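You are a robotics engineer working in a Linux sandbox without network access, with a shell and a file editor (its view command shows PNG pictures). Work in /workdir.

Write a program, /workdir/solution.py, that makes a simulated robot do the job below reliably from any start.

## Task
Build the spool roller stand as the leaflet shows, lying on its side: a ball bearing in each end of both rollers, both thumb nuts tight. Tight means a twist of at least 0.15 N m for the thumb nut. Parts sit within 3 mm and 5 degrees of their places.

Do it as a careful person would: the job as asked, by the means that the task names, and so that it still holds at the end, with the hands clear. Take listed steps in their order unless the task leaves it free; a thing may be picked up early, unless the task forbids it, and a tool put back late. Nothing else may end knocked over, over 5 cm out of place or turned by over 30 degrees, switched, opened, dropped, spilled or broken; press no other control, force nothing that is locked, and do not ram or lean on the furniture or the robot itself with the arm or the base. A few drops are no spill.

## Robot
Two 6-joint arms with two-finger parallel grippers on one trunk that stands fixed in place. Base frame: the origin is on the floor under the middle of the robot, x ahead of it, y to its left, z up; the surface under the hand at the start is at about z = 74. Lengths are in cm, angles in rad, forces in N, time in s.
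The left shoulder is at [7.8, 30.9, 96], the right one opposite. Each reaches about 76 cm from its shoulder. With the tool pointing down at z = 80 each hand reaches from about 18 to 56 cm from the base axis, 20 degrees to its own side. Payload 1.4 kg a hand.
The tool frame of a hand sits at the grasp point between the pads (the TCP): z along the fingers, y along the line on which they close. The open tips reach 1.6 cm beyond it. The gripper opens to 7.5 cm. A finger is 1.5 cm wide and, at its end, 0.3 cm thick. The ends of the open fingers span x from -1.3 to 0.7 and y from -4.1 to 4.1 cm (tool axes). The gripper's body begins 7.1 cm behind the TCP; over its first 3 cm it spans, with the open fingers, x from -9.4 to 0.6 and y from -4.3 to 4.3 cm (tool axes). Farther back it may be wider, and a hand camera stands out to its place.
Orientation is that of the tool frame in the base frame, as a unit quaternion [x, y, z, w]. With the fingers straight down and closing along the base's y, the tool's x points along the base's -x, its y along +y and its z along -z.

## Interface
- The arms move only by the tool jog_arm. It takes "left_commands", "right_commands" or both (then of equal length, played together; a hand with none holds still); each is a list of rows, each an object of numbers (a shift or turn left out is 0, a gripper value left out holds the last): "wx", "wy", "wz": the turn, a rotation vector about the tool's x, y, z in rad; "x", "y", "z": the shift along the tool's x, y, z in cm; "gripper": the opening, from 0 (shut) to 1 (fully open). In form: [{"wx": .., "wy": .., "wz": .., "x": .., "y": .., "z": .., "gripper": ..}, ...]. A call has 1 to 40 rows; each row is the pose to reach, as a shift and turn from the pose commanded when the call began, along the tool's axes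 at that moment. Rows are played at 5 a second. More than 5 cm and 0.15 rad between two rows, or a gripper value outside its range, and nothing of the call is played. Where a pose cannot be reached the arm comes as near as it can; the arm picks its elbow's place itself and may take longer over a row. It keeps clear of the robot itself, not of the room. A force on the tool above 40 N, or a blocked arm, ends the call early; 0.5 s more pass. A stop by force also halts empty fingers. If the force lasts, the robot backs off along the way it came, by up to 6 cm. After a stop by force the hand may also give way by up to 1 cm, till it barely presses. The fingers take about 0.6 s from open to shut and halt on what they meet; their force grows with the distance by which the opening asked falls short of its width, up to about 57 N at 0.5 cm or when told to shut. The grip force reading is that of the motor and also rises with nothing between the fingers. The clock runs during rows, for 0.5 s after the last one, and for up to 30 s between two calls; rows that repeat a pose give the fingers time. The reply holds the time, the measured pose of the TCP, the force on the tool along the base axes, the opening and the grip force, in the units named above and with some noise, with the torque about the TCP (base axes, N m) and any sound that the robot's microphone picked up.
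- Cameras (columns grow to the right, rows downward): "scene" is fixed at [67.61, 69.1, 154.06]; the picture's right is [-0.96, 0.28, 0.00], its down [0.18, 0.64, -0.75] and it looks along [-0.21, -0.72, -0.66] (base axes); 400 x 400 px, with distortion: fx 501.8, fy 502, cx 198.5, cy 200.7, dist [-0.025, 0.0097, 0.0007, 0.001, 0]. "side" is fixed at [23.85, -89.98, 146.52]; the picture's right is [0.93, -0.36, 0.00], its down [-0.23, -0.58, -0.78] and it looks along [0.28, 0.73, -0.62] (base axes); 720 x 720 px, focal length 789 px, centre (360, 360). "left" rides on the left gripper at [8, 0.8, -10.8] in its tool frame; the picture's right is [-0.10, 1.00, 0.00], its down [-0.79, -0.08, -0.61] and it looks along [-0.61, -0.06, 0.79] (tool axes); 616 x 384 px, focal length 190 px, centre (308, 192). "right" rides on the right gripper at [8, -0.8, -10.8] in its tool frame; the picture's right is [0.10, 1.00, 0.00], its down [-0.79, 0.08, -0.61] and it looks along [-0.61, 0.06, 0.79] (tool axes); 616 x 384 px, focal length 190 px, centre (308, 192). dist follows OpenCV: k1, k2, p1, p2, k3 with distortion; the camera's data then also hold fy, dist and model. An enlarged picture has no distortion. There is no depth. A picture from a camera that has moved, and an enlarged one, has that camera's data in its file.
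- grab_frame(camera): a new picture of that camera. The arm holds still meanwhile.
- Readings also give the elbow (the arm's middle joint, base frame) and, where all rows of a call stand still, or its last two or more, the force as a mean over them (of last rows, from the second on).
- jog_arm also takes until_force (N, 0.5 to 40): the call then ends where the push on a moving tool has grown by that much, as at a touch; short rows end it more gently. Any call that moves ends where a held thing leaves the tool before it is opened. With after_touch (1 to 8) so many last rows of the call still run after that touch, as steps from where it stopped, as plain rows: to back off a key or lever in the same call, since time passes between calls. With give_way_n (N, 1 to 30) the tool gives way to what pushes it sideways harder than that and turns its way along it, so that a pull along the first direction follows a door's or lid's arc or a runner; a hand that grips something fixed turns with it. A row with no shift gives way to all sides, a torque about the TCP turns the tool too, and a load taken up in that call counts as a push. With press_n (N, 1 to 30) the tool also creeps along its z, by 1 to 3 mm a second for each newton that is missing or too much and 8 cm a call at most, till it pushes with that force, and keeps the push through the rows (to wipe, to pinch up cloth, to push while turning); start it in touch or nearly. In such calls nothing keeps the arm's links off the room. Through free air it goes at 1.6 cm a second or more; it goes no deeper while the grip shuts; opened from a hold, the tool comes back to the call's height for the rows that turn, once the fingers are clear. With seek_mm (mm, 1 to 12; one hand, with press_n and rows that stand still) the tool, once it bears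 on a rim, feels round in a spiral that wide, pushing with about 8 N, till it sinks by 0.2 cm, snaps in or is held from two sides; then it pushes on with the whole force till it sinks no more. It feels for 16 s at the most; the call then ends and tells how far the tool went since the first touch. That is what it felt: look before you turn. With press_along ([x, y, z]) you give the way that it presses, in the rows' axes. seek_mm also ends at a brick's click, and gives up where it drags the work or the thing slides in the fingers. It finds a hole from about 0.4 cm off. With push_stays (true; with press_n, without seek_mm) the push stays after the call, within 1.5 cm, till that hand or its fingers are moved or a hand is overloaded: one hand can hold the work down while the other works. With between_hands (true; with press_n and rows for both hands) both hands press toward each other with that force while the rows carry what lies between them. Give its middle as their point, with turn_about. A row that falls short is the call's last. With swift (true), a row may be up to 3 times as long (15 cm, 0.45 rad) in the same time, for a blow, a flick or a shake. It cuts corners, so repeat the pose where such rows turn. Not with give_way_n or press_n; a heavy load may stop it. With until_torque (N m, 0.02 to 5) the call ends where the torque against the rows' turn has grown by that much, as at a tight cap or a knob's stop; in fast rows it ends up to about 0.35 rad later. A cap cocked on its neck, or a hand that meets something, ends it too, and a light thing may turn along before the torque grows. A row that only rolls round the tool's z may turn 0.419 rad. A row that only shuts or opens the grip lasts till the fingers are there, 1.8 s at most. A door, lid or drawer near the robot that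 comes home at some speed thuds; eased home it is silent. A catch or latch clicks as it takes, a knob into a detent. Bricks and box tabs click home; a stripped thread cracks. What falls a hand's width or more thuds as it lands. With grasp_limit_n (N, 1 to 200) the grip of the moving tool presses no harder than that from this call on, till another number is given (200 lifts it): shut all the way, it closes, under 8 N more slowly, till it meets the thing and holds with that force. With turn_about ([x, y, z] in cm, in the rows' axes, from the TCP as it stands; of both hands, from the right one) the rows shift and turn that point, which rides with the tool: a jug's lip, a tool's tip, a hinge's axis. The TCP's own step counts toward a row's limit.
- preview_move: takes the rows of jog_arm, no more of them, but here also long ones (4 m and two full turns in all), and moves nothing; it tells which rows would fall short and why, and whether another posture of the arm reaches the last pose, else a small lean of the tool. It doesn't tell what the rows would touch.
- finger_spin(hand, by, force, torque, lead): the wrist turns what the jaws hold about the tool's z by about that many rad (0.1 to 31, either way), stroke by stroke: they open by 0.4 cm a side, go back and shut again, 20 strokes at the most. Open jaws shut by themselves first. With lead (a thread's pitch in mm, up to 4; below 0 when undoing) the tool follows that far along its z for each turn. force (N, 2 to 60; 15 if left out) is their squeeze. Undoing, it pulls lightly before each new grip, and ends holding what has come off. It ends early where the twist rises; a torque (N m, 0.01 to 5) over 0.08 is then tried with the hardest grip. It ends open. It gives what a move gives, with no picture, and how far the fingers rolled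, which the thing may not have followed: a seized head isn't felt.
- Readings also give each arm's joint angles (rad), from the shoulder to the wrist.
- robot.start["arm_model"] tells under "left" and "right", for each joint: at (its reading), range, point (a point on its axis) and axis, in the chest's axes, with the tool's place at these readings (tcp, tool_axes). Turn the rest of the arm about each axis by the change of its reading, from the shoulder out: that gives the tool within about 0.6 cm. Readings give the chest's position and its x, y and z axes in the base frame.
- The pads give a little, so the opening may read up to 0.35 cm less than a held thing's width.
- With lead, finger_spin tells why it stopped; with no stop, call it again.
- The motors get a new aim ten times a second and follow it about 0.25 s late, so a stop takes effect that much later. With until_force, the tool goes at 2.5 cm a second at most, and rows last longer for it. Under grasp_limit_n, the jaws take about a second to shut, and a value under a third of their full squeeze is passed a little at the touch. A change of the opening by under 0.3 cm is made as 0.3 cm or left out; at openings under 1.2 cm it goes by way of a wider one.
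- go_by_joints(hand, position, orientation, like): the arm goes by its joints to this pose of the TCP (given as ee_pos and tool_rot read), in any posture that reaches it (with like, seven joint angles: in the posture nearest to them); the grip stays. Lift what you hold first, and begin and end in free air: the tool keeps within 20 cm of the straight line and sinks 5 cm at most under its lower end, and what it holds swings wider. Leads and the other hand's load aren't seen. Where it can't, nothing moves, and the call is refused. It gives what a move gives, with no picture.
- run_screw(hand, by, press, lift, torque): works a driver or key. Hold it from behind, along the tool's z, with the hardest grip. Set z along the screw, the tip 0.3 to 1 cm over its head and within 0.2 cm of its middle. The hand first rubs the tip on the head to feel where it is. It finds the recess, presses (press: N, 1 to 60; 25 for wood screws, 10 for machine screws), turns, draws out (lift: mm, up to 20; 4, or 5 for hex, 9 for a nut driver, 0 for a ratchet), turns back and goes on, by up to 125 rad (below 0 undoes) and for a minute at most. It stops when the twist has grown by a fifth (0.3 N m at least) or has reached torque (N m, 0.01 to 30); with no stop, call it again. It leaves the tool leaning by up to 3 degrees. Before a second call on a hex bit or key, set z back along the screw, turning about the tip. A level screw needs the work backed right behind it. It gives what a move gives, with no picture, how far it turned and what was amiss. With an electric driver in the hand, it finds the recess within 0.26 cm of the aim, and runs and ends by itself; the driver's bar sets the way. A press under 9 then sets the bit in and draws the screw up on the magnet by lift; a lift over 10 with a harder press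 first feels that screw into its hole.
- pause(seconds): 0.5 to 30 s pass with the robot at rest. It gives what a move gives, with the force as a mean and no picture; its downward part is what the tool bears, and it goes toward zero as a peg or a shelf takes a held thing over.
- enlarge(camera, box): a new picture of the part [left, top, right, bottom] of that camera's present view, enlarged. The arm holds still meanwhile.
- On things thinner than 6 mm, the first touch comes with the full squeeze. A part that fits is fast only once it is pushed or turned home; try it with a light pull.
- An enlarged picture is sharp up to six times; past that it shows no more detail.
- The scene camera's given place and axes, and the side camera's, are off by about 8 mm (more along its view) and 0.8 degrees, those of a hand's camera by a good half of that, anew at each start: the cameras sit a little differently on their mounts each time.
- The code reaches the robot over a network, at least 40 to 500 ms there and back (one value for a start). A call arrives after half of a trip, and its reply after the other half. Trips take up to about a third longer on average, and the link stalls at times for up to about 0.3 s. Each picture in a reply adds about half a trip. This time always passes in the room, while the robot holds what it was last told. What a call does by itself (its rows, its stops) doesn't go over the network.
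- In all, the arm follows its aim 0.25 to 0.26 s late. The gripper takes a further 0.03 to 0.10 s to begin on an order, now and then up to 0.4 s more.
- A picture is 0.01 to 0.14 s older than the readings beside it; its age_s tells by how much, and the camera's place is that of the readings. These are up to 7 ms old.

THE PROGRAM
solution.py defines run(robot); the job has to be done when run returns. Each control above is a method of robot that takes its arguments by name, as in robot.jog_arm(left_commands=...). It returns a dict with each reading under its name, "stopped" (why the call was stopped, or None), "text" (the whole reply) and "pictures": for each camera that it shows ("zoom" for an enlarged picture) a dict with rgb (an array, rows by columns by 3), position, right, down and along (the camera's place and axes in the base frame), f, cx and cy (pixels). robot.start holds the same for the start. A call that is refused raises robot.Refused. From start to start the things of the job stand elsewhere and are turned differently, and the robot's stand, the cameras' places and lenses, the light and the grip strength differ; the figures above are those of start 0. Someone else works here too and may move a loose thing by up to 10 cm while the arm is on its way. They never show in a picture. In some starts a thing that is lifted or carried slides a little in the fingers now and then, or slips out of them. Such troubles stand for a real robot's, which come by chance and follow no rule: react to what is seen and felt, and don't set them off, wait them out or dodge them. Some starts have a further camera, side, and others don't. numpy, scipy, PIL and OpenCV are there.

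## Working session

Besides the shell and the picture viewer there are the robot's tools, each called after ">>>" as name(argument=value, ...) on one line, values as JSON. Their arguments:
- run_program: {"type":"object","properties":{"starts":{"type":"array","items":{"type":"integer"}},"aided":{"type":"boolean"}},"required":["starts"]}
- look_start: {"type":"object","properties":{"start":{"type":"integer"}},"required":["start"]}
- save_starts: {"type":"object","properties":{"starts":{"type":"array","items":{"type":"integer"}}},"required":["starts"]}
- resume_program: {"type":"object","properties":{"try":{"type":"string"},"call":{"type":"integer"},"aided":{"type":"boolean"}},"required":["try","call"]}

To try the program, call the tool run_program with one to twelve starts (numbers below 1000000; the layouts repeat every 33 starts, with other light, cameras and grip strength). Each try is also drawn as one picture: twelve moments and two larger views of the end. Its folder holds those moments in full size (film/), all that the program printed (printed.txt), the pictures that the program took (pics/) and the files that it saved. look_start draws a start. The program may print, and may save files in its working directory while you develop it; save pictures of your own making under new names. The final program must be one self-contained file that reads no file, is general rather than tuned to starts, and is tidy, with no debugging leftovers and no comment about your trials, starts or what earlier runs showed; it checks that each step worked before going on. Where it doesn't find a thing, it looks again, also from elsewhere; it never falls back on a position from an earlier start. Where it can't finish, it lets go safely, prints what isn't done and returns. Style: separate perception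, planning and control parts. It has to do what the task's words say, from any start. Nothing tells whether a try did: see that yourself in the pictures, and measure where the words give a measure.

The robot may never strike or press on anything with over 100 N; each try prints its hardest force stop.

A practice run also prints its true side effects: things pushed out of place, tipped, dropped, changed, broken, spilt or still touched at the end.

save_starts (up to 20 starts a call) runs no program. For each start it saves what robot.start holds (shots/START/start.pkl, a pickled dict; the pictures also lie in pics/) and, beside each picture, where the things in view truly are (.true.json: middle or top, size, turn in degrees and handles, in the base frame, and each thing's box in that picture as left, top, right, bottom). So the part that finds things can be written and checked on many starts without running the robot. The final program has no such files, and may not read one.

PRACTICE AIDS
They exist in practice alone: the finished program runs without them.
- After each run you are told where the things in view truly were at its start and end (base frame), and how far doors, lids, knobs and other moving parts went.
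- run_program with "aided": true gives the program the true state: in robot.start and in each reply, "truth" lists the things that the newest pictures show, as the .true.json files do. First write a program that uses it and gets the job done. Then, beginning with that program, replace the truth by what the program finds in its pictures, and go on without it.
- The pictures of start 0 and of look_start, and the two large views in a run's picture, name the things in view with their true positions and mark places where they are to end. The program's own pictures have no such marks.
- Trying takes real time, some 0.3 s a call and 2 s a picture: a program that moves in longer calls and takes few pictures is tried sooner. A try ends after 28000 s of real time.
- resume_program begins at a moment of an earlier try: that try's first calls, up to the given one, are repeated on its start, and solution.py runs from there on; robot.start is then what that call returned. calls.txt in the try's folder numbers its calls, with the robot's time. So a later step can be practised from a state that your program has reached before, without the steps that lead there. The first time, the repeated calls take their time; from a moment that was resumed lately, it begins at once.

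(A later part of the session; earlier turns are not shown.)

```bash
cd /workdir && cat src/g_arm.py src/h_cell.py src/i_scout.py
```

```text
# ======================================================================================
# Control: one arm and its gripper
# ======================================================================================

KEEP = np.nan                     # as an opening: the fingers stay as they are


class Arm:
    """Plays paths of joint angles, leading each joint by what its friction held it back at the last arrival."""
    ROW_KEYS = ("x", "y", "z", "wx", "wy", "wz")
    ROWS_PER_CALL = 40
    USUAL_LAG = np.array([0.001, 0.003, 0.006, -0.011, 0.006, 0.01])

    def __init__(self, robot, hand, belief):
        self.robot, self.hand, self.belief = robot, hand, belief
        self.chain = belief.chains[hand]
        self.command = tool_reading(robot.start, hand)
        self.lead = self.lag = self.USUAL_LAG
        self.reply = robot.start
        self.squeezing = False
        self.partner = None

    @property
    def joints(self):
        return self.belief.joints[self.hand]

    @property
    def width(self):
        return self.belief.openings[self.hand]

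    @property
    def twist(self):
        """The torque on the tool about the vertical."""
        return float(self.reply[self.hand + "_moment"][2])

    def take_reply(self, reply):
        self.reply = reply
        rough = np.array(reply[self.hand + "_joint angles"])[self.chain.used]
        self.belief.arm_moved(self.hand, self.chain.inverse(tool_reading(reply, self.hand), rough)[0])
        self.belief.openings[self.hand] = float(reply[self.hand + "_width"])

    def check_load(self):
        load = self.belief.loads[self.hand]
        if load and self.width < max(load.width - 0.5, load.width / 2):
            self.belief.loads[self.hand] = None
            self.belief.lose(load.shape, self.belief.tool(self.hand) @ load.pose)
            raise Trouble(f"the {load.shape.name} has left the fingers")

    def send(self, commands, openings=KEEP):
        """Plays commanded poses, each with its opening of the fingers; tells whether all of them were played.

        A stop makes the measured pose the commanded one, for both arms.
        """
        steps = self.in_small_steps(commands, np.broadcast_to(openings, len(commands)))
        for first in range(0, len(steps), self.ROWS_PER_CALL):
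            chunk = steps[first:first + self.ROWS_PER_CALL]
            rows = [self.row(*step) for step in chunk]
            self.take_reply(self.robot.jog_arm(**{self.hand + "_commands": rows}))
            cut_short = self.reply["stopped"] or "out of reach" in self.reply["text"]
            self.command = tool_reading(self.reply, self.hand) if cut_short else chunk[-1][0]
            if self.reply["stopped"]:
                self.partner.take_reply(self.reply)
                self.partner.command = tool_reading(self.reply, self.partner.hand)
            self.check_load()
            if cut_short:
                return False
        return True

    def row(self, command, opening):
        row = dict(zip(self.ROW_KEYS, map(float, difference(self.command, command))))
        if not np.isnan(opening):
            row["gripper"] = float(np.clip(opening / FULL_OPENING, 0, 1))
            self.squeezing = opening == 0
        return row

    def in_small_steps(self, commands, openings):
        steps = []
        for (before, after), opening in zip(itertools.pairwise([self.command, *commands]), openings):
            change = difference(before, after)
            count = int(max(norm(change[:3]) / 4.6, norm(change[3:]) / 0.145)) + 1
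            steps += [(blend(before, after, k / count), opening) for k in range(1, count + 1)]
        return steps

    def follow(self, path, lead, openings=()):
        """Plays joint angles; the fingers take the openings row by row, and keep the last one."""
        aims = np.clip(np.vstack([path, path[-1]]) + lead, self.chain.low + 0.002, self.chain.high - 0.002)
        return self.send(self.chain.forward(aims), np.r_[openings, np.full(len(aims), KEEP)][:len(aims)])

    def arrive(self, path, openings=(), gain=1.0, aloft=False):
        """Follows a path that ends in free air, and learns how far the joints stay behind.

        Aloft, where nothing can hold the arm up, a large lag means that the command is not what it was taken to be.
        """
        if not self.follow(path, self.lead, openings):
            return False
        lag = self.lead + path[-1] - self.joints
        if lag[3] > 0.035 and self.joints[3] > self.chain.high[3] - 0.2:
            self.chain.high[3] = self.joints[3]
            return False
        if aloft and np.abs(lag - self.USUAL_LAG).max() > 0.035:
            self.lead = self.lag = self.USUAL_LAG
            self.command = self.chain.forward(self.joints + self.lag)
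            return False
        if np.abs(lag).max() > 0.05:
            return False
        self.lag, self.lead = lag, self.lead + (lag - self.lead) * [gain, gain, gain, gain, 1, 1]
        return True

    def grip(self, *openings):
        """Moves the fingers alone, through these openings."""
        return self.send([self.command] * len(openings), openings)


# ======================================================================================
# Control: both hands together
# ======================================================================================

class Cell:
    """Both hands with their eyes, and the small moves that every step is made of."""

    def __init__(self, robot):
        self.belief = Belief(robot.start)
        self.bench = BenchMap()
        self.planner = Planner(self.belief, self.bench)
        self.arms = {hand: Arm(robot, hand, self.belief) for hand in HANDS}
        self.eyes = {hand: Eye(robot, hand, self.belief) for hand in HANDS}
        for hand, arm in self.arms.items():
            arm.partner = self.arms[OTHER[hand]]

    def tool(self, hand):
        return self.belief.tool(hand)

    def travel(self, hand, target, opening=KEEP):
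        """Goes to a pose over all the parts; the fingers take the opening once they are clear."""
        aloft = self.planner.lifted(hand, target)[2, 3] < target[2, 3] + 0.1
        for _ in range(3):
            rise, rest = self.planner.route(hand, target)
            if self.arms[hand].arrive(np.vstack([rise, rest]), [KEEP] * (len(rise) + 1) + [opening], aloft=aloft):
                return
        raise Trouble(f"the {hand} arm did not get to its place")

    def nudge(self, hand, target, point=FINGERTIPS, gain=1.0):
        if not self.arms[hand].arrive(self.planner.correction(hand, target, point), gain=gain):
            raise Trouble(f"the {hand} arm was held up")

    def slide(self, hand, target, step=1.0, start=None):
        arm = self.arms[hand]
        return arm.follow(self.planner.line(hand, target, step, start), arm.lag)

    def rise(self, hand, height, step=0.5):
        self.slide(hand, shifted(self.tool(hand), UP * height), step)

    def shut(self, hand, width):
        """Closes the fingers; tells whether they have met something that wide."""
        self.arms[hand].grip(*[width + 0.2] * 2, *[0] * 4)
        return self.grips(hand, width)

    def grips(self, hand, width):
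        return -0.45 < self.arms[hand].width - width < 0.25

    def let_go(self, hand):
        arm = self.arms[hand]
        self.belief.loads[hand] = None
        arm.grip(*[arm.width + 0.5] * 4, *[arm.width + 1.2] * 2)
        self.belief.arm_pushed(hand)

    def withdraw(self, hand):
        """Frees the fingers of anything but a load, and raises the hand above the parts."""
        if self.arms[hand].squeezing and not self.belief.loads[hand]:
            self.let_go(hand)
        self.slide(hand, self.planner.lifted(hand, self.tool(hand)), 1.0)

    def park(self, hand):
        """Takes the hand out of the other one's way; a load stays well over the bench."""
        side = SIDES[hand]
        place = pose((25, side * 46, 97), tool_rotation(side * 30 * DEG, 10 * DEG))
        if self.belief.loads[hand]:
            tilt = np.clip(tilt_of(self.tool(hand)), 0, 40 * DEG)
            place = self.planner.lifted(hand, pose((42, side * 38, BENCH), tool_rotation(0, tilt)))
        if norm(self.tool(hand)[:3, 3] - place[:3, 3]) > 4:
            self.travel(hand, place)

    def look_from(self, hand, view):
        """A wide picture from this pose of the tool."""
        self.park(OTHER[hand])
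        view = self.planner.lifted(hand, view)
        if norm(difference(self.tool(hand), view)) > 1.5:
            self.travel(hand, view)
        return self.eyes[hand].snap()

    def finds(self, hand, thing, pictures=None):
        """Looks at a thing, and once more if it does not show at first."""
        if self.eyes[hand].locate(thing, pictures):
            return True
        self.belief.arm_pushed(hand)
        self.belief.loosen(thing, 0.5, 0.08)
        return self.eyes[hand].locate(thing)

    def locate(self, hand, thing, shift, turn, pictures=None):
        """Looks at a thing that may have moved by about so much; a loose part that has gone is forgotten."""
        self.belief.loosen(thing, shift, turn)
        if not self.finds(hand, thing, pictures):
            self.forget(thing)
            raise Missing(f"the {thing.shape.name} is not where it was")

    def forget(self, thing):
        if thing is not self.belief.stand:
            self.belief.remove(thing)
            self.belief.lose(thing.shape, thing.pose)

    def review(self, hand, picture, near):
        """Forgets the loose parts around a place that are no longer there; tells whether all still are."""
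        around = [thing for thing in self.belief.things if thing is not self.belief.stand
                  and norm(thing.place[:2] - near[:2]) < 20 and self.eyes[hand].share_in_view(thing) > 0.8]
        gone = [thing for thing in around if not self.finds(hand, thing, [picture])]
        for thing in gone:
            self.forget(thing)
        return not gone

    def come_down(self, hand, target, opening=KEEP):
        """Travels to a pose over the bench, after a look whether anything around there has been moved."""
        self.travel(hand, self.planner.lifted(hand, target), opening)
        if not self.review(hand, self.eyes[hand].snap(), target[:3, 3]):
            raise Missing("a part is not where it was")
        self.travel(hand, target)

    def reach_for(self, hand, thing, hold, rise):
        """Brings the open fingers down around a thing, looking at it on the way."""
        self.come_down(hand, shifted(thing.pose @ hold.tool, UP * rise), hold.opening)
        self.locate(hand, thing, 0.2, 0.02)
        self.nudge(hand, shifted(thing.pose @ hold.tool, UP * (rise - 0.9)))
        self.rise(hand, (thing.pose @ hold.tool)[2, 3] - self.tool(hand)[2, 3])
        self.locate(hand, thing, 0.05, 0.01)


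class Plunge:
    """Moves a hand along the vertical through its present pose, which has the given level."""

    def __init__(self, cell, hand, level):
        self.cell, self.hand, self.level = cell, hand, level
        self.zero = shifted(cell.tool(hand), -UP * level)

    def to(self, level, step):
        if level != self.level:
            self.cell.slide(self.hand, shifted(self.zero, UP * level), step, shifted(self.zero, UP * self.level))
            self.level = level


# ======================================================================================
# The job: finding the parts
# ======================================================================================

def kind_of(shape):
    return PLATE if isinstance(shape, Plate) else shape


class Scout:
    """Looks over the bench for parts."""
    VIEWS = (((40, 16, 93), 45, 0), ((46, 40, 93), 55, 5), ((47, 24, 93), -20, 10),      # place, course and tilt
             ((40, 8, 93), -70, 0), ((29, 16, 93), 0, 0))                                # of the left hand

    def __init__(self, cell):
        self.cell, self.belief, self.planner = cell, cell.belief, cell.planner
        self.votes = collections.Counter()         # how much oftener each thing has been seen than missed
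        self.surveyed = False

    def views(self, hand):
        side = SIDES[hand]
        return [pose((x, side * y, z), tool_rotation(side * course * DEG, tilt * DEG))
                for (x, y, z), course, tilt in self.VIEWS]

    def calibrate(self, hand):
        self.cell.park(OTHER[hand])
        for view in self.views(hand):
            self.cell.travel(hand, view)
            if self.cell.eyes[hand].calibrate():
                return
        raise Trouble(f"the {hand} camera does not show the fingers clearly")

    def survey(self):
        """Finds the parts and the bare bench; seeing the parts from many sides also tells the arms' errors."""
        shots = []
        for hand, eye in self.cell.eyes.items():
            self.calibrate(hand)
            for view in self.views(hand):
                picture = self.cell.look_from(hand, view)
                shots.append((eye, picture, self.belief.joints[hand]))
                self.recount(eye, picture)
                for kind in (PLATE, BRACE, ROLLER, NUT, BEARING):
                    self.votes.update(self.discover(eye, picture, kind, kind.rests[0], 0.6 if kind is PLATE else 0.02))
        self.sort_out()
        self.cell.bench.draw([eye.aim(picture, self.belief.tool(eye.hand, joints)) for eye, picture, joints in shots])
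        self.surveyed = True

    def recount(self, eye, picture):
        for thing in sorted(self.belief.things, key=lambda thing: thing.shape.depth_error):
            if norm(thing.place - picture.pose[:3, 3]) < 55 and eye.share_in_view(thing) > 0.8:
                self.votes[thing] += 1 if eye.locate(thing, [picture]) or eye.locate(thing) else -1
                if not self.votes[thing]:
                    self.belief.remove(thing)

    def taken(self, kind, where, but=None):
        """Whether a known part of this kind is at this place."""
        pieces = [piece for thing in self.belief.things if thing is not but for piece in thing.shape.pieces(thing.pose)]
        middles = [apply(other, UP * shape.height / 2) for shape, other in pieces if kind_of(shape) is kind.part]
        return any(norm(middle[:2] - where[:2, 3]) < min(2 * LOOKS[kind].spread, 5.0) for middle in middles)

    def discover(self, eye, picture, kind, rest, rise):
        """Takes those sightings into the belief, one by one, that a close-up bears out."""
        for where in sightings(eye.aim(picture), colour_masks(picture), kind, rest):
            if self.taken(kind, where):
                continue
            thing = self.belief.add(kind, where, 1.0, 0.15 if LOOKS[kind].long else 2.0, rise)
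            if eye.share_in_view(thing) > 0.8 and eye.examine(thing, [picture]).good(kind.evidence - 0.05, 10):
                fit = eye.examine(thing, [eye.snap(apply(where, kind.skin()), 2.0)])
                if fit.good(kind.evidence + 0.1) and not self.taken(kind, fit.pose, thing) and self.belief.correct(eye.hand, thing, fit):
                    yield thing
                    continue
            self.belief.remove(thing)

    def sort_out(self):
        """Tells the plates apart by their height, and keeps the parts that have been seen most often."""
        for plate in self.belief.all(PLATE):
            plate.shape = AXLE_PLATE if plate.place[2] < BENCH + PLATE.rests[0] else SIDE_PLATE
        for shape, count in NEEDED.items():
            for thing in sorted(self.belief.all(shape), key=lambda thing: -self.votes[thing])[count:]:
                self.belief.remove(thing)
        for plate in self.belief.all(AXLE_PLATE) + self.belief.all(SIDE_PLATE):
            self.settle(plate)

    def settle(self, thing):
        """Puts a thing whose height was open on what it usually rests on, if it is about that high."""
        rest = min(thing.shape.rests, key=lambda rest: abs(BENCH + rest - thing.place[2]))
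        if thing.shape is AXLE_PLATE or thing.place[2] < BENCH or abs(BENCH + rest - thing.place[2]) < 0.45:
            self.belief.rest_at(thing, rest)
        if thing.shape is AXLE_PLATE:
            thing.shape = Stand()

    def around(self, point):
        """Wide pictures of a place from three sides, each with the eye that took it."""
        hand = self.planner.nearer_hand(point)
        for swerve in (0, 50, -50):
            yield self.cell.eyes[hand], self.cell.look_from(hand, self.planner.vantage(hand, point, swerve * DEG))

    def tour(self, point):
        """Wide pictures of a place, and then of all the bench."""
        yield from self.around(point)
        first = self.planner.nearer_hand(point)
        for hand in (first, OTHER[first]):
            for view in self.views(hand):
                yield self.cell.eyes[hand], self.cell.look_from(hand, view)

    def restock(self):
        for shape in NEEDED:
            if self.belief.lacking(shape) > 0:
                self.search(shape)

    def search(self, shape):
        """Looks for a part, upright or fallen, beginning where it was seen last."""
        near = np.r_[self.belief.last_seen[shape][:2], BENCH]
        ways = [way for way in LOOKS if way.part is kind_of(shape)]
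        for eye, picture in self.tour(near):
            self.cell.review(eye.hand, picture, near)
            for way in ways:
                for thing in self.discover(eye, picture, way, np.mean((shape if way is PLATE else way).rests), 0.6):
                    if way is PLATE:
                        low = thing.place[2] < BENCH + PLATE.rests[0]
                        thing.shape = AXLE_PLATE if low and not self.belief.stand else SIDE_PLATE
                    self.settle(thing)
                    if self.belief.lacking(shape) <= 0:
                        return
        raise Trouble(f"a {shape.name} is nowhere to be seen")

    def find_stand(self):
        """Makes sure where the stand is, and looks for it if it has gone."""
        stand = self.belief.stand
        for eye, picture in self.tour(stand.place + 6 * UP):
            before = stand.pose
            self.belief.loosen(stand, 0.3, 0.03)
            if eye.share_in_view(stand) > 0.25 and eye.locate(stand):
                return
            for where in stand_sightings(eye.aim(picture), stand.shape):
                if not self.taken(PLATE, where, stand) and self.is_stand(eye, where, heading(before)):
                    return
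            self.belief.put(stand, before, 1.0, 0.1)
        raise Trouble("the stand is nowhere to be seen")

    def is_stand(self, eye, where, last_heading):
        """Tries the stand both ways round at a sighting; in doubt it has been turned the shorter way."""
        stand = self.belief.stand
        picture = eye.snap(apply(where, stand.shape.skin()), 2.5)
        trials = []
        for guess in equivalents(stand.shape, where):
            self.belief.put(stand, guess, 1.0, 0.15)
            fit = eye.examine(stand, [picture])
            if fit.good(0.7):
                trials.append((fit.matched.mean() + 0.01 * np.cos(heading(guess) - last_heading), fit.pose))
        if trials:
            self.belief.put(stand, max(trials, key=lambda trial: trial[0])[1], 0.4, 0.03, 0.3)
            self.belief.rest_at(stand, 0.0)
        return bool(trials) and eye.locate(stand, [picture])
```

```bash
cd /workdir && cat src/j_fitter.py
```

```text
# ======================================================================================
# The job: taking a part and fitting it
# ======================================================================================

GRIP_DOUBT = doubt_of(0.3, 0.04, 0.3, 0.01, 0.1, 0.01)


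@dataclass
class Seat:
    """Where a part belongs on the stand, and how far above that it first touches and is let go."""
    shape: Shape
    pose: np.ndarray
    entry: float
    release: float

    @property
    def span(self):
        """How far from the part's middle its fit is decided."""
        return {SIDE_PLATE: Plate.pitch, BRACE: Brace.tab_width / 2}.get(self.shape, 0.0)

    @property
    def tolerance(self):
        return 0.07 if self.span else 0.085

    @property
    def slack(self):
        """How far above its height of release the part may stay."""
        return 0.7 if self.shape is BEARING else 0.4

    @property
    def rises(self):
        return 0, self.entry - self.release + 2.5

    def goal(self, stand):
        return stand.pose @ shifted(self.pose, UP * self.release)


def seated(shape, end, height, release, touch=AxlePlate.height):
    return Seat(shape, pose((end * Plate.pitch, 0, height)), touch - height, release)


WAYS_ON = {LYING_ROLLER: [ROLLER, LYING_ROLLER]}       # how a part may be put down on its way to the stand
ENDS = (-1, 1)
SEATS = [*(seated(BEARING, end, 0.9, 0.8) for end in ENDS),
         seated(BRACE, 0, 0.1, -0.1, touch=Plate.thickness),
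         *(seated(ROLLER, end, 1.0, -0.1) for end in ENDS),
         *(seated(BEARING, end, 7.7, 0.75) for end in ENDS),
         seated(SIDE_PLATE, 0, SidePlate.seat, -0.1)]


def gripped(in_hand, hold):
    """Flat pads centre a part between them and take its roll away."""
    in_hand = inv(hold.swing) @ in_hand
    contact = apply(hold.tool @ hold.swing, FINGERTIPS)
    axis = in_hand[:3, 2]
    rotation = turn_between(axis, axis * [1, 0, 1]) @ in_hand[:3, :3]
    return pose(apply(in_hand, contact) * [1, 0, 1] - rotation @ contact, rotation)


class Fitter:
    """Takes parts and puts them on the stand."""

    def __init__(self, cell, scout):
        self.cell, self.belief, self.planner, self.scout = cell, cell.belief, cell.planner, scout
        self.settled = None           # the pose in which the stand was set out
        self.seat = SEATS[0]          # the seat that is being filled

    def pick(self, hand, thing, hold):
        cell = self.cell
        cell.park(OTHER[hand])
        self.planner.tried.append((hand, thing.pose @ hold.tool))
        cell.reach_for(hand, thing, hold, max(thing.shape.height + 3.2 - hold.tool[2, 3], 2.5))
        in_hand = gripped(inv(cell.tool(hand)) @ thing.pose, hold)
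        if not cell.shut(hand, hold.width):
            if hold.askew and cell.arms[hand].width > hold.width:
                self.draw_nearer(hand, thing)
            raise Trouble(f"the fingers missed the {thing.shape.name}")
        self.planner.tried.clear()
        self.belief.loads[hand] = Load(thing.shape.part, in_hand @ hold.part, cell.arms[hand].width)
        self.belief.remove(thing)
        if thing.place[2] < BENCH + 0.3:
            cell.bench.bare |= cell.bench.beneath(thing.shape, thing.pose, 1.0)
        cell.rise(hand, 3.0)
        self.belief.arm_pushed(hand)
        self.locate_load(hand)

    def draw_nearer(self, hand, thing):
        """Pulls a far part that has jammed askew in the fingers to where it can be taken more squarely."""
        shift = -3.0 * radial(self.belief.chains[hand].bearing(thing.place))
        self.cell.slide(hand, shifted(self.cell.tool(hand), shift), 0.4)
        self.belief.put(thing, shifted(thing.pose, shift), 1.0, 0.15, 0.1)
        self.cell.withdraw(hand)
        self.cell.locate(hand, thing, 0, 0)

    def locate_load(self, hand, picture=None):
        eye = self.cell.eyes[hand]
        if not (eye.locate_load(GRIP_DOUBT, picture) or eye.locate_load(9 * GRIP_DOUBT)):
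            raise Missing(f"the {self.belief.loads[hand].shape.name} does not show in the fingers")

    def best_goal(self, hand, way, goals, rises):
        """The first of these poses, or one that looks like it, in which the hand can put its load down this way.

        A part that sits deep in the fingers has to be let go a little higher.
        """
        load, obstacles = self.belief.loads[hand], self.planner.obstacles()
        tool = way.inner @ inv(load.pose)
        for lift, goal in itertools.product((0, 0.2, 0.4, 0.6, 0.8), goals):
            cost, best = self.planner.best_pose(hand, way, shifted(goal, UP * lift), tool, load.width + 1.0, rises, obstacles)
            if np.isfinite(cost):
                return best
        raise Trouble(f"the {way.name} cannot be put down as it is held")

    def set_down(self, hand, spots, way=None):
        """Puts the load on the bench, in the first of these poses that the hand reaches."""
        cell, load = self.cell, self.belief.loads[hand]
        way = way or load.shape
        goal = self.best_goal(hand, way, spots, (0.5, 2)) @ way.inner
        cell.park(OTHER[hand])
        cell.come_down(hand, shifted(goal, 2 * UP) @ inv(load.pose))
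        with contextlib.suppress(Missing):
            self.locate_load(hand)
        cell.nudge(hand, shifted(goal, UP) @ inv(load.pose))
        cell.rise(hand, goal[2, 3] - 0.25 - (cell.tool(hand) @ load.pose)[2, 3], 0.2)
        where = upright(cell.tool(hand) @ load.pose @ inv(way.inner))
        cell.let_go(hand)
        thing = self.belief.add(way, shifted(where, UP * (BENCH - where[2, 3])), 0.3, 0.05)
        cell.withdraw(hand)
        cell.locate(hand, thing, 0, 0)

    def put_aside(self, hand):
        load = self.belief.loads[hand]
        if load:
            self.set_down(hand, self.planner.free_spots(load.shape, self.cell.tool(hand)[:3, 3]))

    def settle_stand(self):
        """Brings the stand to where both hands can work on it, unless it is there."""
        stand, hand = self.belief.stand, self.belief.holder_of(Stand)
        if hand:
            self.set_down(hand, self.planner.work_spots())
        elif self.settled is None or norm(difference(self.settled, stand.pose) * [1, 1, 0, 0, 0, 10]) > 3:
            spots, free = self.planner.work_spots(), [hand for hand in HANDS if not self.belief.loads[hand]]
            for spot in spots:
                _, hand, hold = self.planner.transfer(stand, spot, (0, 2), stand_holds(stand.shape), free)
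                if hand:
                    self.pick(hand, stand, hold)
                    self.set_down(hand, [spot] + spots)
                    break
        self.settled = self.belief.stand.pose

    def fetch(self, shape, plan):
        """Takes up the handiest part of this shape, by the plan that each gives; tells which hand has it."""
        for _ in range(3):
            self.scout.restock()
            (_, hand, hold), thing = min(((plan(thing), thing) for thing in self.belief.all(shape)),
                                         key=lambda option: option[0][0])
            if hand:
                self.pick(hand, thing, hold)
                return hand
            self.relay(shape, plan)
        raise Trouble(f"no hand can bring a {shape.name} to the stand")

    def relay(self, shape, plan):
        """Moves a part to where the plan works for it; if none can be moved, the stand has to make way."""
        for thing in self.belief.all(shape):
            for way in WAYS_ON.get(thing.shape, [thing.shape]):
                for spot in self.planner.free_spots(way, (thing.place + self.belief.stand.place) / 2):
                    _, hand, hold = self.planner.transfer(thing, spot, (0, 2), way=way)
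                    if hand and plan(Thing(way, spot))[1]:
                        self.pick(hand, thing, hold)
                        return self.set_down(hand, [spot], way)
        self.settled = None
        raise Trouble(f"no hand can take the {shape.name}")

    def fit(self, seat):
        stand, self.seat = self.belief.stand, seat
        if stand.shape.has(seat.shape, seat.pose):
            return
        hand = self.belief.holder_of(type(seat.shape)) or self.fetch(
            seat.shape, lambda thing: self.planner.transfer(thing, seat.goal(stand), seat.rises))
        goal = self.best_goal(hand, seat.shape, [seat.goal(stand)], seat.rises)
        local = inv(stand.pose) @ goal
        seat = replace(seat, pose=pose(seat.pose[:3, 3], local[:3, :3]), release=local[2, 3] - seat.pose[2, 3])
        self.cell.park(OTHER[hand])
        self.insert(hand, seat)
        self.belief.lose(seat.shape, goal)
        self.cell.let_go(hand)
        self.cell.rise(hand, 1.5)
        if self.height_in_seat(hand, seat.shape, seat.pose) is None:
            raise Missing(f"the {seat.shape.name} does not show in its seat")

    def height_in_seat(self, hand, shape, seat):
        """How far above this pose on the stand the part shows, if it does; the belief follows the answer."""
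        eye, stand = self.cell.eyes[hand], self.belief.stand
        stand.shape = stand.shape.plus(shape, seat)
        self.belief.loosen(stand, 0.15, 0.02)
        pictures = [eye.close_up(stand), eye.snap(apply(stand.pose @ seat, shape.skin()))]
        step = eye.part_on_stand(shape, seat, pictures[1]) if self.cell.finds(hand, stand, pictures) else None
        if step is not None and abs(step[2]) < 0.3:
            return step[2]
        stand.shape = stand.shape.without(shape, seat)
        return None

    def inspect(self):
        """Looks from several sides whether a part that was lost near its seat is in it."""
        seat = self.seat
        place = (self.belief.stand.pose @ seat.pose)[:3, 3]
        if self.belief.lacking(seat.shape) > 0 and norm(self.belief.last_seen[seat.shape][:2] - place[:2]) < 6:
            for eye, _ in self.scout.around(place + UP * seat.shape.height / 2):
                if self.height_in_seat(eye.hand, seat.shape, seat.pose) is not None:
                    return

    def measure(self, hand, seat, shift=0.0):
        """Looks at the part in the fingers, and at the stand, which may have been pushed by about so much."""
        eye, load, stand = self.cell.eyes[hand], self.belief.loads[hand], self.belief.stand
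        near = np.vstack([apply(self.cell.tool(hand) @ load.pose, load.shape.skin()),
                          apply(stand.pose @ seat.pose, UP * (seat.entry - 1.5))])
        self.belief.loosen(stand, shift, shift / 10)
        pictures = [eye.close_up(stand), eye.snap(near, 0.8)]
        self.locate_load(hand, pictures[1])
        self.cell.locate(hand, stand, 0, 0, pictures)

    def offset(self, hand, seat):
        return difference(self.belief.stand.pose @ seat.pose, self.cell.tool(hand) @ self.belief.loads[hand].pose)

    def above(self, hand, seat, rise):
        return self.belief.stand.pose @ shifted(seat.pose, UP * rise) @ inv(self.belief.loads[hand].pose)

    def miss(self, hand, seat):
        """How far the part's worst point is beside its way down."""
        offset = self.offset(hand, seat)
        return np.hypot(offset[0], abs(offset[1]) + abs(offset[5]) * seat.span)

    def approach(self, hand, seat):
        """Brings the part over its seat, by way of a place from which the side plate does not hide the stand."""
        self.belief.loosen(self.belief.stand, 0.2, 0.02)
        if seat.shape is SIDE_PLATE:
            target = self.above(hand, seat, seat.entry + 2.0)
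            ahead, aside = unit(target[:3, :2].T * [1, 1, 0]) * [[-1], [1]]
            views = np.array([shifted(target, ahead * a + aside * b) for a in (0, 2, 4) for b in (-8, -6.5, 6.5, 8)])
            costs = 0.1 * self.planner.reach_costs(hand, views, (0,)) + 0.01 * np.linalg.norm(views - target, axis=(1, 2))
            costs -= [self.cell.eyes[hand].share_in_view(self.belief.stand, view) for view in views]
            self.cell.travel(hand, views[costs.argmin()])
            self.measure(hand, seat)
        self.cell.travel(hand, self.above(hand, seat, seat.entry + 1.5))
        self.measure(hand, seat)

    def line_up(self, hand, seat):
        """Corrects the hand till the part is over its seat, and gets less strict if that takes long."""
        for count in range(1, 10):
            point = self.belief.loads[hand].pose[:3, 3]
            self.cell.nudge(hand, self.above(hand, seat, seat.entry + 0.4), point, max(1 / count, 0.25))
            self.measure(hand, seat)
            if self.miss(hand, seat) < seat.tolerance * max(1, (count + 1) / 5 if seat.span else count / 6):
                return
        raise Trouble(f"the {seat.shape.name} does not come to rest over its seat")

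    def level_reached(self, hand, seat):
        """How high over its seat the part is; a push bends the arm in ways that only a look shows."""
        self.belief.arm_pushed(hand)
        with contextlib.suppress(Missing):
            self.measure(hand, seat, 0.1)
        return self.offset(hand, seat)[2]

    def aimed_anew(self, hand, seat):
        """A part that rests on the axle's tip is at a known height, which tells how far its look errs along the view."""
        tool, stand = self.cell.tool(hand), self.belief.stand
        ray = unit(apply(tool, self.belief.loads[hand].pose[:3, 3]) - apply(tool, Belief.CAMERA_AT)) @ stand.pose[:3, :3]
        error = (self.offset(hand, seat)[2] - seat.entry + 0.05) / min(ray[2], -0.4)
        return replace(seat, pose=shifted(seat.pose, ray * np.clip(0.8 * error, -0.2, 0.2)))

    def insert(self, hand, seat):
        self.approach(hand, seat)
        for _ in range(3):
            self.line_up(hand, seat)
            plunge = Plunge(self.cell, hand, self.offset(hand, seat)[2])
            inside = max(seat.entry - 0.75, seat.release)
            plunge.to(inside, 0.14)
            if self.offset(hand, seat)[2] < inside + 0.12 or self.level_reached(hand, seat) < inside + 0.4:
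                if inside - seat.release > 2:
                    plunge.to(seat.release + 1.2, 0.5)
                for overdrive in (0, 0.3, 0.6):
                    plunge.to(seat.release - overdrive, 0.14)
                    if self.level_reached(hand, seat) < seat.release + seat.slack:
                        return
            elif not seat.span:
                seat = self.aimed_anew(hand, seat)
            plunge.to(seat.entry + 1.3, 0.4)
            self.measure(hand, seat, 0.2)
        raise Trouble(f"the {seat.shape.name} does not go in")
```

```bash
cd /workdir && cat src/k_nuts.py src/l_job.py; cat dev/drop.py; cat dev/stub.py; cat solution.py
```

```text
# ======================================================================================
# The job: the thumb nuts
# ======================================================================================

class Spinner:
    """Starts a thumb nut, runs it down and tightens it, stroke by stroke, while the other hand steadies the stand."""
    OPENING = 2 * Nut.radius + 2.4
    NEARLY_HOME = 0.085           # a nut has to be this near its seat to count as tight
    SHORT_STROKE = 35 * DEG
    PRESS = 0.6                   # aiming so far below the nut makes its thread take
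    TIGHT = 0.15                  # the twist, in N m, that the hands have to feel beyond that of a free nut

    def __init__(self, cell, fitter):
        self.cell, self.belief, self.planner, self.fitter = cell, cell.belief, cell.planner, fitter
        self.heights = dict.fromkeys(ENDS, Nut.start)      # of each nut on the stand, by its turns

    def axle(self, end, height):
        return apply(self.belief.stand.pose, (end * Plate.pitch, 0, height))

    def nut_pose(self, end):
        return pose((end * Plate.pitch, 0, self.heights[end]))

    def set_height(self, end, height):
        self.heights[end] = np.clip(height, Nut.seat, Nut.start)
        self.belief.stand.shape = self.belief.stand.shape.plus(NUT, self.nut_pose(end))

    def count_turn(self, end, angle):
        self.set_height(end, self.heights[end] - Nut.lead * angle / (2 * np.pi))

    def turn_to_go(self, end):
        return 2 * np.pi * (self.heights[end] - Nut.seat) / Nut.lead

    def fasten(self, end):
        cell, stand = self.cell, self.belief.stand
        _, hold, sweep = self.planner.teamwork(stand.pose, end)
        if sweep is None:
            self.fitter.settled = None
            raise Trouble("the hands cannot work on the stand together")
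        hand, helper = sweep.hand, OTHER[sweep.hand]
        seat = seated(NUT, end, Nut.seat, Nut.start - Nut.seat)
        self.fitter.seat = replace(seat, pose=shifted(seat.pose, UP * seat.release))
        self.fitter.put_aside(helper)
        if not self.belief.loads[hand] and not stand.shape.has(NUT, self.nut_pose(end)):
            self.fetch(hand, seat, stand.pose @ hold.tool)
        cell.park(hand)
        self.steady(helper, hold)
        if self.belief.loads[hand]:
            self.start(hand, end, seat)
        self.run_home(end, sweep)
        cell.withdraw(hand)
        cell.park(hand)
        cell.withdraw(helper)

    def fetch(self, hand, seat, partner):
        """Takes up a nut, at a tilt that leaves a long first stroke beside the other hand."""
        goal = seat.goal(self.belief.stand)
        holds = [replace(hold, cost=self.planner.sweep(hand, goal[:3, 3], [tilt_of(hold.tool)], partner)[0])
                 for hold in HOLDS[NUT] if tilt_of(hold.tool) > -DEG]
        self.fitter.fetch(NUT, lambda nut: self.planner.transfer(nut, goal, seat.rises, holds, [hand]))

    def steady(self, hand, hold):
        """Takes the side plate by one end, and presses the stand lightly on the bench."""
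        self.cell.reach_for(hand, self.belief.stand, hold, 3.5)
        if not self.cell.shut(hand, hold.width):
            raise Trouble("the fingers missed the stand")
        self.cell.rise(hand, -0.3)
        self.belief.arm_pushed(hand)
        self.belief.loosen(self.belief.stand, 0.2, 0.02)

    def start(self, hand, end, seat):
        """Puts the nut in the fingers on its axle, and gives it its first stroke."""
        cell, load, stand = self.cell, self.belief.loads[hand], self.belief.stand
        _, sweep = self.planner.sweep(hand, self.axle(end, Nut.start), [tilt_of(inv(load.pose))], cell.tool(OTHER[hand]))
        if sweep is None:
            raise Trouble("the thumb nut cannot be turned as it is held")
        turn = sweep.first - course_of(stand.pose @ inv(load.pose))
        seat = replace(seat, pose=seat.pose @ pose(rotation=rot_z(turn)))
        self.fitter.approach(hand, seat)
        self.fitter.line_up(hand, seat)
        start = shifted(cell.tool(hand), UP * (seat.release - self.fitter.offset(hand, seat)[2]))
        cell.slide(hand, start, 0.2)
        self.heights[end] = Nut.start
        self.stroke(hand, end, start, apply(start, load.pose[:3, 3]), sweep.span)
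        with contextlib.suppress(Missing):
            self.fitter.measure(hand, seat, 0.1)
            if self.fitter.miss(hand, seat) > 0.3:
                raise Trouble("the thumb nut has slid off its axle")
        self.belief.loads[hand] = None
        self.count_turn(end, sweep.span)

    def run_home(self, end, sweep):
        """Turns the nut till it has withstood two strokes in a row, or more if they were weak; the last ones are short."""
        free, firm = [], []
        for _ in range(int(self.turn_to_go(end) / sweep.span) + 20):
            angle = min(max(self.turn_to_go(end) - 10 * DEG, self.SHORT_STROKE), sweep.span)
            start, centre = self.wind_back(end, replace(sweep, first=sweep.last + angle))
            twist = self.stroke(sweep.hand, end, start, centre, angle)
            self.count_turn(end, angle)
            if self.heights[end] > Nut.seat + self.NEARLY_HOME:
                if twist is None:
                    raise Trouble("the fingers have slipped off the thumb nut")
                free.append(twist)
            elif twist is None:
                firm += firm[-1:]
            else:
                excess = twist - np.median(free[-5:] or [0.05])
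                firm = firm + [excess] if excess > self.TIGHT else []
            if len(firm) >= 2 and sum(firm) > 5 * self.TIGHT:
                return
        raise Trouble("the thumb nut does not get tight")

    def wind_back(self, end, sweep):
        """Opens the fingers and takes them round to where a stroke begins; gives the tool's pose and its pivot."""
        cell, hand, arm = self.cell, sweep.hand, self.cell.arms[sweep.hand]
        target = nut_tool(self.axle(end, self.heights[end]), sweep.first, sweep.tilt)
        if not arm.squeezing:
            cell.travel(hand, shifted(target, 2 * UP), self.OPENING)
        elif not arm.arrive(self.planner.way_back(hand, target, self.axle(end, 0)), [KEEP, self.OPENING], 0.6):
            raise Trouble(f"the {hand} arm was held up")
        self.look(hand, end)
        for _ in range(2):
            target = nut_tool(self.axle(end, self.heights[end]), sweep.first, sweep.tilt)
            if norm(apply(target, FINGERTIPS) - apply(cell.tool(hand), FINGERTIPS)) > 0.22:
                cell.nudge(hand, target, gain=0.6)
        start, centre = cell.tool(hand), self.axle(end, self.heights[end] + 0.9)
        return start, centre + start[:3, 1] * ((start[:3, 3] - centre) @ start[:3, 1])

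    def stroke(self, hand, end, start, centre, angle):
        """Closes the fingers on the nut, presses and turns it; gives the twist between the hands, unless they slip off."""
        arm, short = self.cell.arms[hand], self.heights[end] < Nut.seat + self.NEARLY_HOME / 2
        advance = Nut.lead * angle / (2 * np.pi)
        low = shifted(start, -UP * (0.1 if short else self.PRESS))
        path = np.vstack([self.planner.eased(hand, np.array([start] * 4 + [blend(start, low, 0.5), low])),
                          self.planner.arc(hand, low, centre, angle, 0.08 if short else 0.135, advance)])
        whole = arm.follow(path, arm.lag, [0] if arm.squeezing else [2 * Nut.radius + 0.2, 0])
        self.belief.arm_pushed(hand)
        if whole and self.cell.grips(hand, 2 * Nut.radius):
            return (arm.twist - float(arm.reply[OTHER[hand] + "_moment"][2])) / 2
        return None

    def look(self, hand, end):
        """Finds the stand, and checks that the nut has kept up with its count; one well on its thread cannot have gone."""
        eye, stand, seat = self.cell.eyes[hand], self.belief.stand, self.nut_pose(end)
        self.belief.loosen(stand, 0.1, 0.015)
        picture = eye.close_up(stand)
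        if not self.cell.finds(hand, stand, [picture]):
            return
        step = eye.part_on_stand(NUT, seat, picture)
        if step is not None and abs(step[2]) < 0.5:
            self.set_height(end, self.heights[end] + max(step[2] - 0.25, 0))
        elif self.heights[end] > Nut.start - 0.15:
            stand.shape = stand.shape.without(NUT, seat)
            self.belief.lose(NUT, stand.pose @ seat)
            raise Missing("the thumb nut does not show on its axle")


# ======================================================================================
# The job: the steps of the leaflet
# ======================================================================================

class Job:
    TRIES = 7

    def __init__(self, robot):
        self.cell = Cell(robot)
        self.belief = self.cell.belief
        self.scout = Scout(self.cell)
        self.fitter = Fitter(self.cell, self.scout)
        self.spinner = Spinner(self.cell, self.fitter)
        self.mishaps = (Trouble, robot.Refused, np.linalg.LinAlgError)

    def steps(self):
        yield "finding the parts", self.scout.survey
        yield "setting out the axle plate", self.set_out
        for seat in SEATS:
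            yield f"fitting a {seat.shape.name}", functools.partial(self.fitter.fit, seat)
        for end in ENDS:
            yield "fastening a thumb nut", functools.partial(self.spinner.fasten, end)

    def set_out(self):
        self.scout.restock()
        self.fitter.settle_stand()

    def attempt(self, step):
        """Does a step; after a mishap it takes stock and tries again."""
        for count in range(self.TRIES):
            try:
                if count:
                    self.recover(regrasp=count % 3 == 0)
                return step()
            except self.mishaps:
                if count == self.TRIES - 1:
                    raise

    def recover(self, regrasp):
        self.with_both_hands(self.cell.withdraw, self.cell.park)
        if not self.scout.surveyed:
            return
        if self.belief.stand:
            self.fitter.inspect()
            self.scout.find_stand()
        self.set_out()
        for hand, load in self.belief.loads.items():
            if regrasp and load and load.shape is not BRACE:
                self.fitter.put_aside(hand)

    def with_both_hands(self, *moves):
        """Makes each move with each hand, as far as it goes."""
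        for move, hand in itertools.product(moves, HANDS):
            with contextlib.suppress(*self.mishaps):
                move(hand)

    def clear_hands(self):
        """Puts down whatever the hands still hold, and takes them away from the work."""
        self.with_both_hands(self.cell.withdraw, self.fitter.put_aside, self.cell.park)

    def build(self):
        steps = list(self.steps())
        for index, (_, step) in enumerate(steps):
            try:
                self.attempt(step)
            except self.mishaps as mishap:
                print(f"Stopped because {mishap}. Not done: {', '.join(name for name, _ in steps[index:])}.")
                break
        self.clear_hands()


def run(robot):
    Job(robot).build()
"""forced drops: landing statistics and recovery"""
import h as H, sol as S, numpy as np, traceback
NAME={S.BEARING:'bearing',S.NUT:'nut',S.ROLLER:'roller',S.BRACE:'brace',S.SIDE_PLATE:'side plate',S.AXLE_PLATE:'axle plate'}
_send=S.Arm.send
def send(self,commands,openings=S.KEEP):
    f=H.G.get('drop')
    if f is None or not self.belief.loads[self.hand] or len(commands)<12: return _send(self,commands,openings)
    H.G['drop']=None; k=int(f*(len(commands)-10))+1
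    o=np.full(k+4,np.nan); o[k:]=self.belief.loads[self.hand].width+0.35
    _send(self,commands[:k+4],o); print(f'  DROP at row {k}/{len(commands)}',self.belief.tool(self.hand)[:3,3])
    return _send(self,[self.command]*5,0)
S.Arm.send=send
def truth(rob,shape):
    out=[]
    for cam in ('scene','side'):
        if cam in rob.start['pictures']:
            rob.grab_frame(camera=cam); out+=[t for t in rob.tr if NAME[shape] in t['name'] and 'holder' not in t['name'] and not any(S.norm(np.subtract(t['centre'],u['centre']))<.5 for u in out)]
    return out
def run(robot,order):
  with H.logged():
    rob=H.wrap_robot(robot); H.instrument(); job=S.Job(rob); b,c,F=job.belief,job.cell,job.fitter
    rng=np.random.default_rng(int(robot.start['left_ee_pos'][0]*1000+robot.start['right_ee_pos'][2]*100))
    job.attempt(job.scout.survey); job.attempt(job.set_out)
    for n,shape in enumerate(order):
        H.save((job,n),f'{n:02d}'); print('STEP',n,shape.name)
        if not S.NEEDED[shape]: continue
        seat=[s for s in S.SEATS if s.shape is shape][rng.integers(2) if shape in (S.BEARING,S.ROLLER) else 0] if shape is not S.NUT else S.seated(S.NUT,-1,9.3,.75)
        plan=lambda t:c.planner.transfer(t,seat.goal(b.stand),seat.rises)
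        try:
            def take():
                h=b.holder_of(type(shape)) or F.fetch(shape,plan); c.park(S.OTHER[h]); return h
            hand=job.attempt(take); old=b.all(shape); goal=F.best_goal(hand,shape,[seat.goal(b.stand)],seat.rises)
            H.G['drop']=rng.uniform()
            try: c.travel(hand,S.shifted(goal,S.UP*(seat.entry-seat.release+1.5))@S.inv(b.loads[hand].pose))
            except S.Trouble: pass
            job.with_both_hands(c.withdraw,c.park)
            T=[t for t in truth(rob,shape) if all(S.norm(o.place[:2]-t['centre'][:2])>2.2 for o in old)]
            print('  LANDED',shape.name,[(t['centre'],t['tilt'],t['foot_top_z']) for t in T],'stand',b.stand.place[:2])
            if T:
                try: H.shot(f'landed{n}','scene',T[0]['centre'],8)
                except Exception as e: print(e)
            H.save((job,n),f'{n:02d}b')
            try: job.recover(False)
            except S.Trouble as e: print('  RESULT not found',e); S.NEEDED[shape]-=1; continue
            new=[t for t in b.all(shape) if t not in old]
            if any(isinstance(t.shape,S.Fallen) for t in new) or not all(plan(t)[1] for t in new) or any(t.place[2]>74.3 for t in new):
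                all_=b.all; b.all=lambda s:[t for t in all_(s) if t not in old]
                try:
                    h=job.attempt(lambda:b.holder_of(type(shape)) or F.fetch(shape,plan)); print('  RESULT taken', [(t['centre'],t['tilt']) for t in truth(rob,shape) if t['foot_top_z'][0]>76])
                    F.put_aside(h)
                except S.Trouble as e: print('  RESULT not taken',e)
                finally: del b.all
            else: print('  RESULT found',[t.place for t in new])
        except (S.Trouble,robot.Refused) as e:
            print('  RESULT other',e); job.with_both_hands(c.withdraw,c.park)
    job.clear_hands(); print('DONE')
import sys; sys.path.insert(0,'/workdir/dev')
import h as H
def run(robot):
    H.G.update(save='bad',dump='bad')
    H.drive(robot)
import sys; sys.path.insert(0,'/workdir/dev')
import h as H, sol as S, drop
def run(robot):
    H.G.update(save='bad',dump='bad')
    drop.run(robot,[S.NUT,S.BEARING,S.ROLLER,S.NUT,S.BEARING,S.SIDE_PLATE,S.ROLLER,S.BRACE])
```

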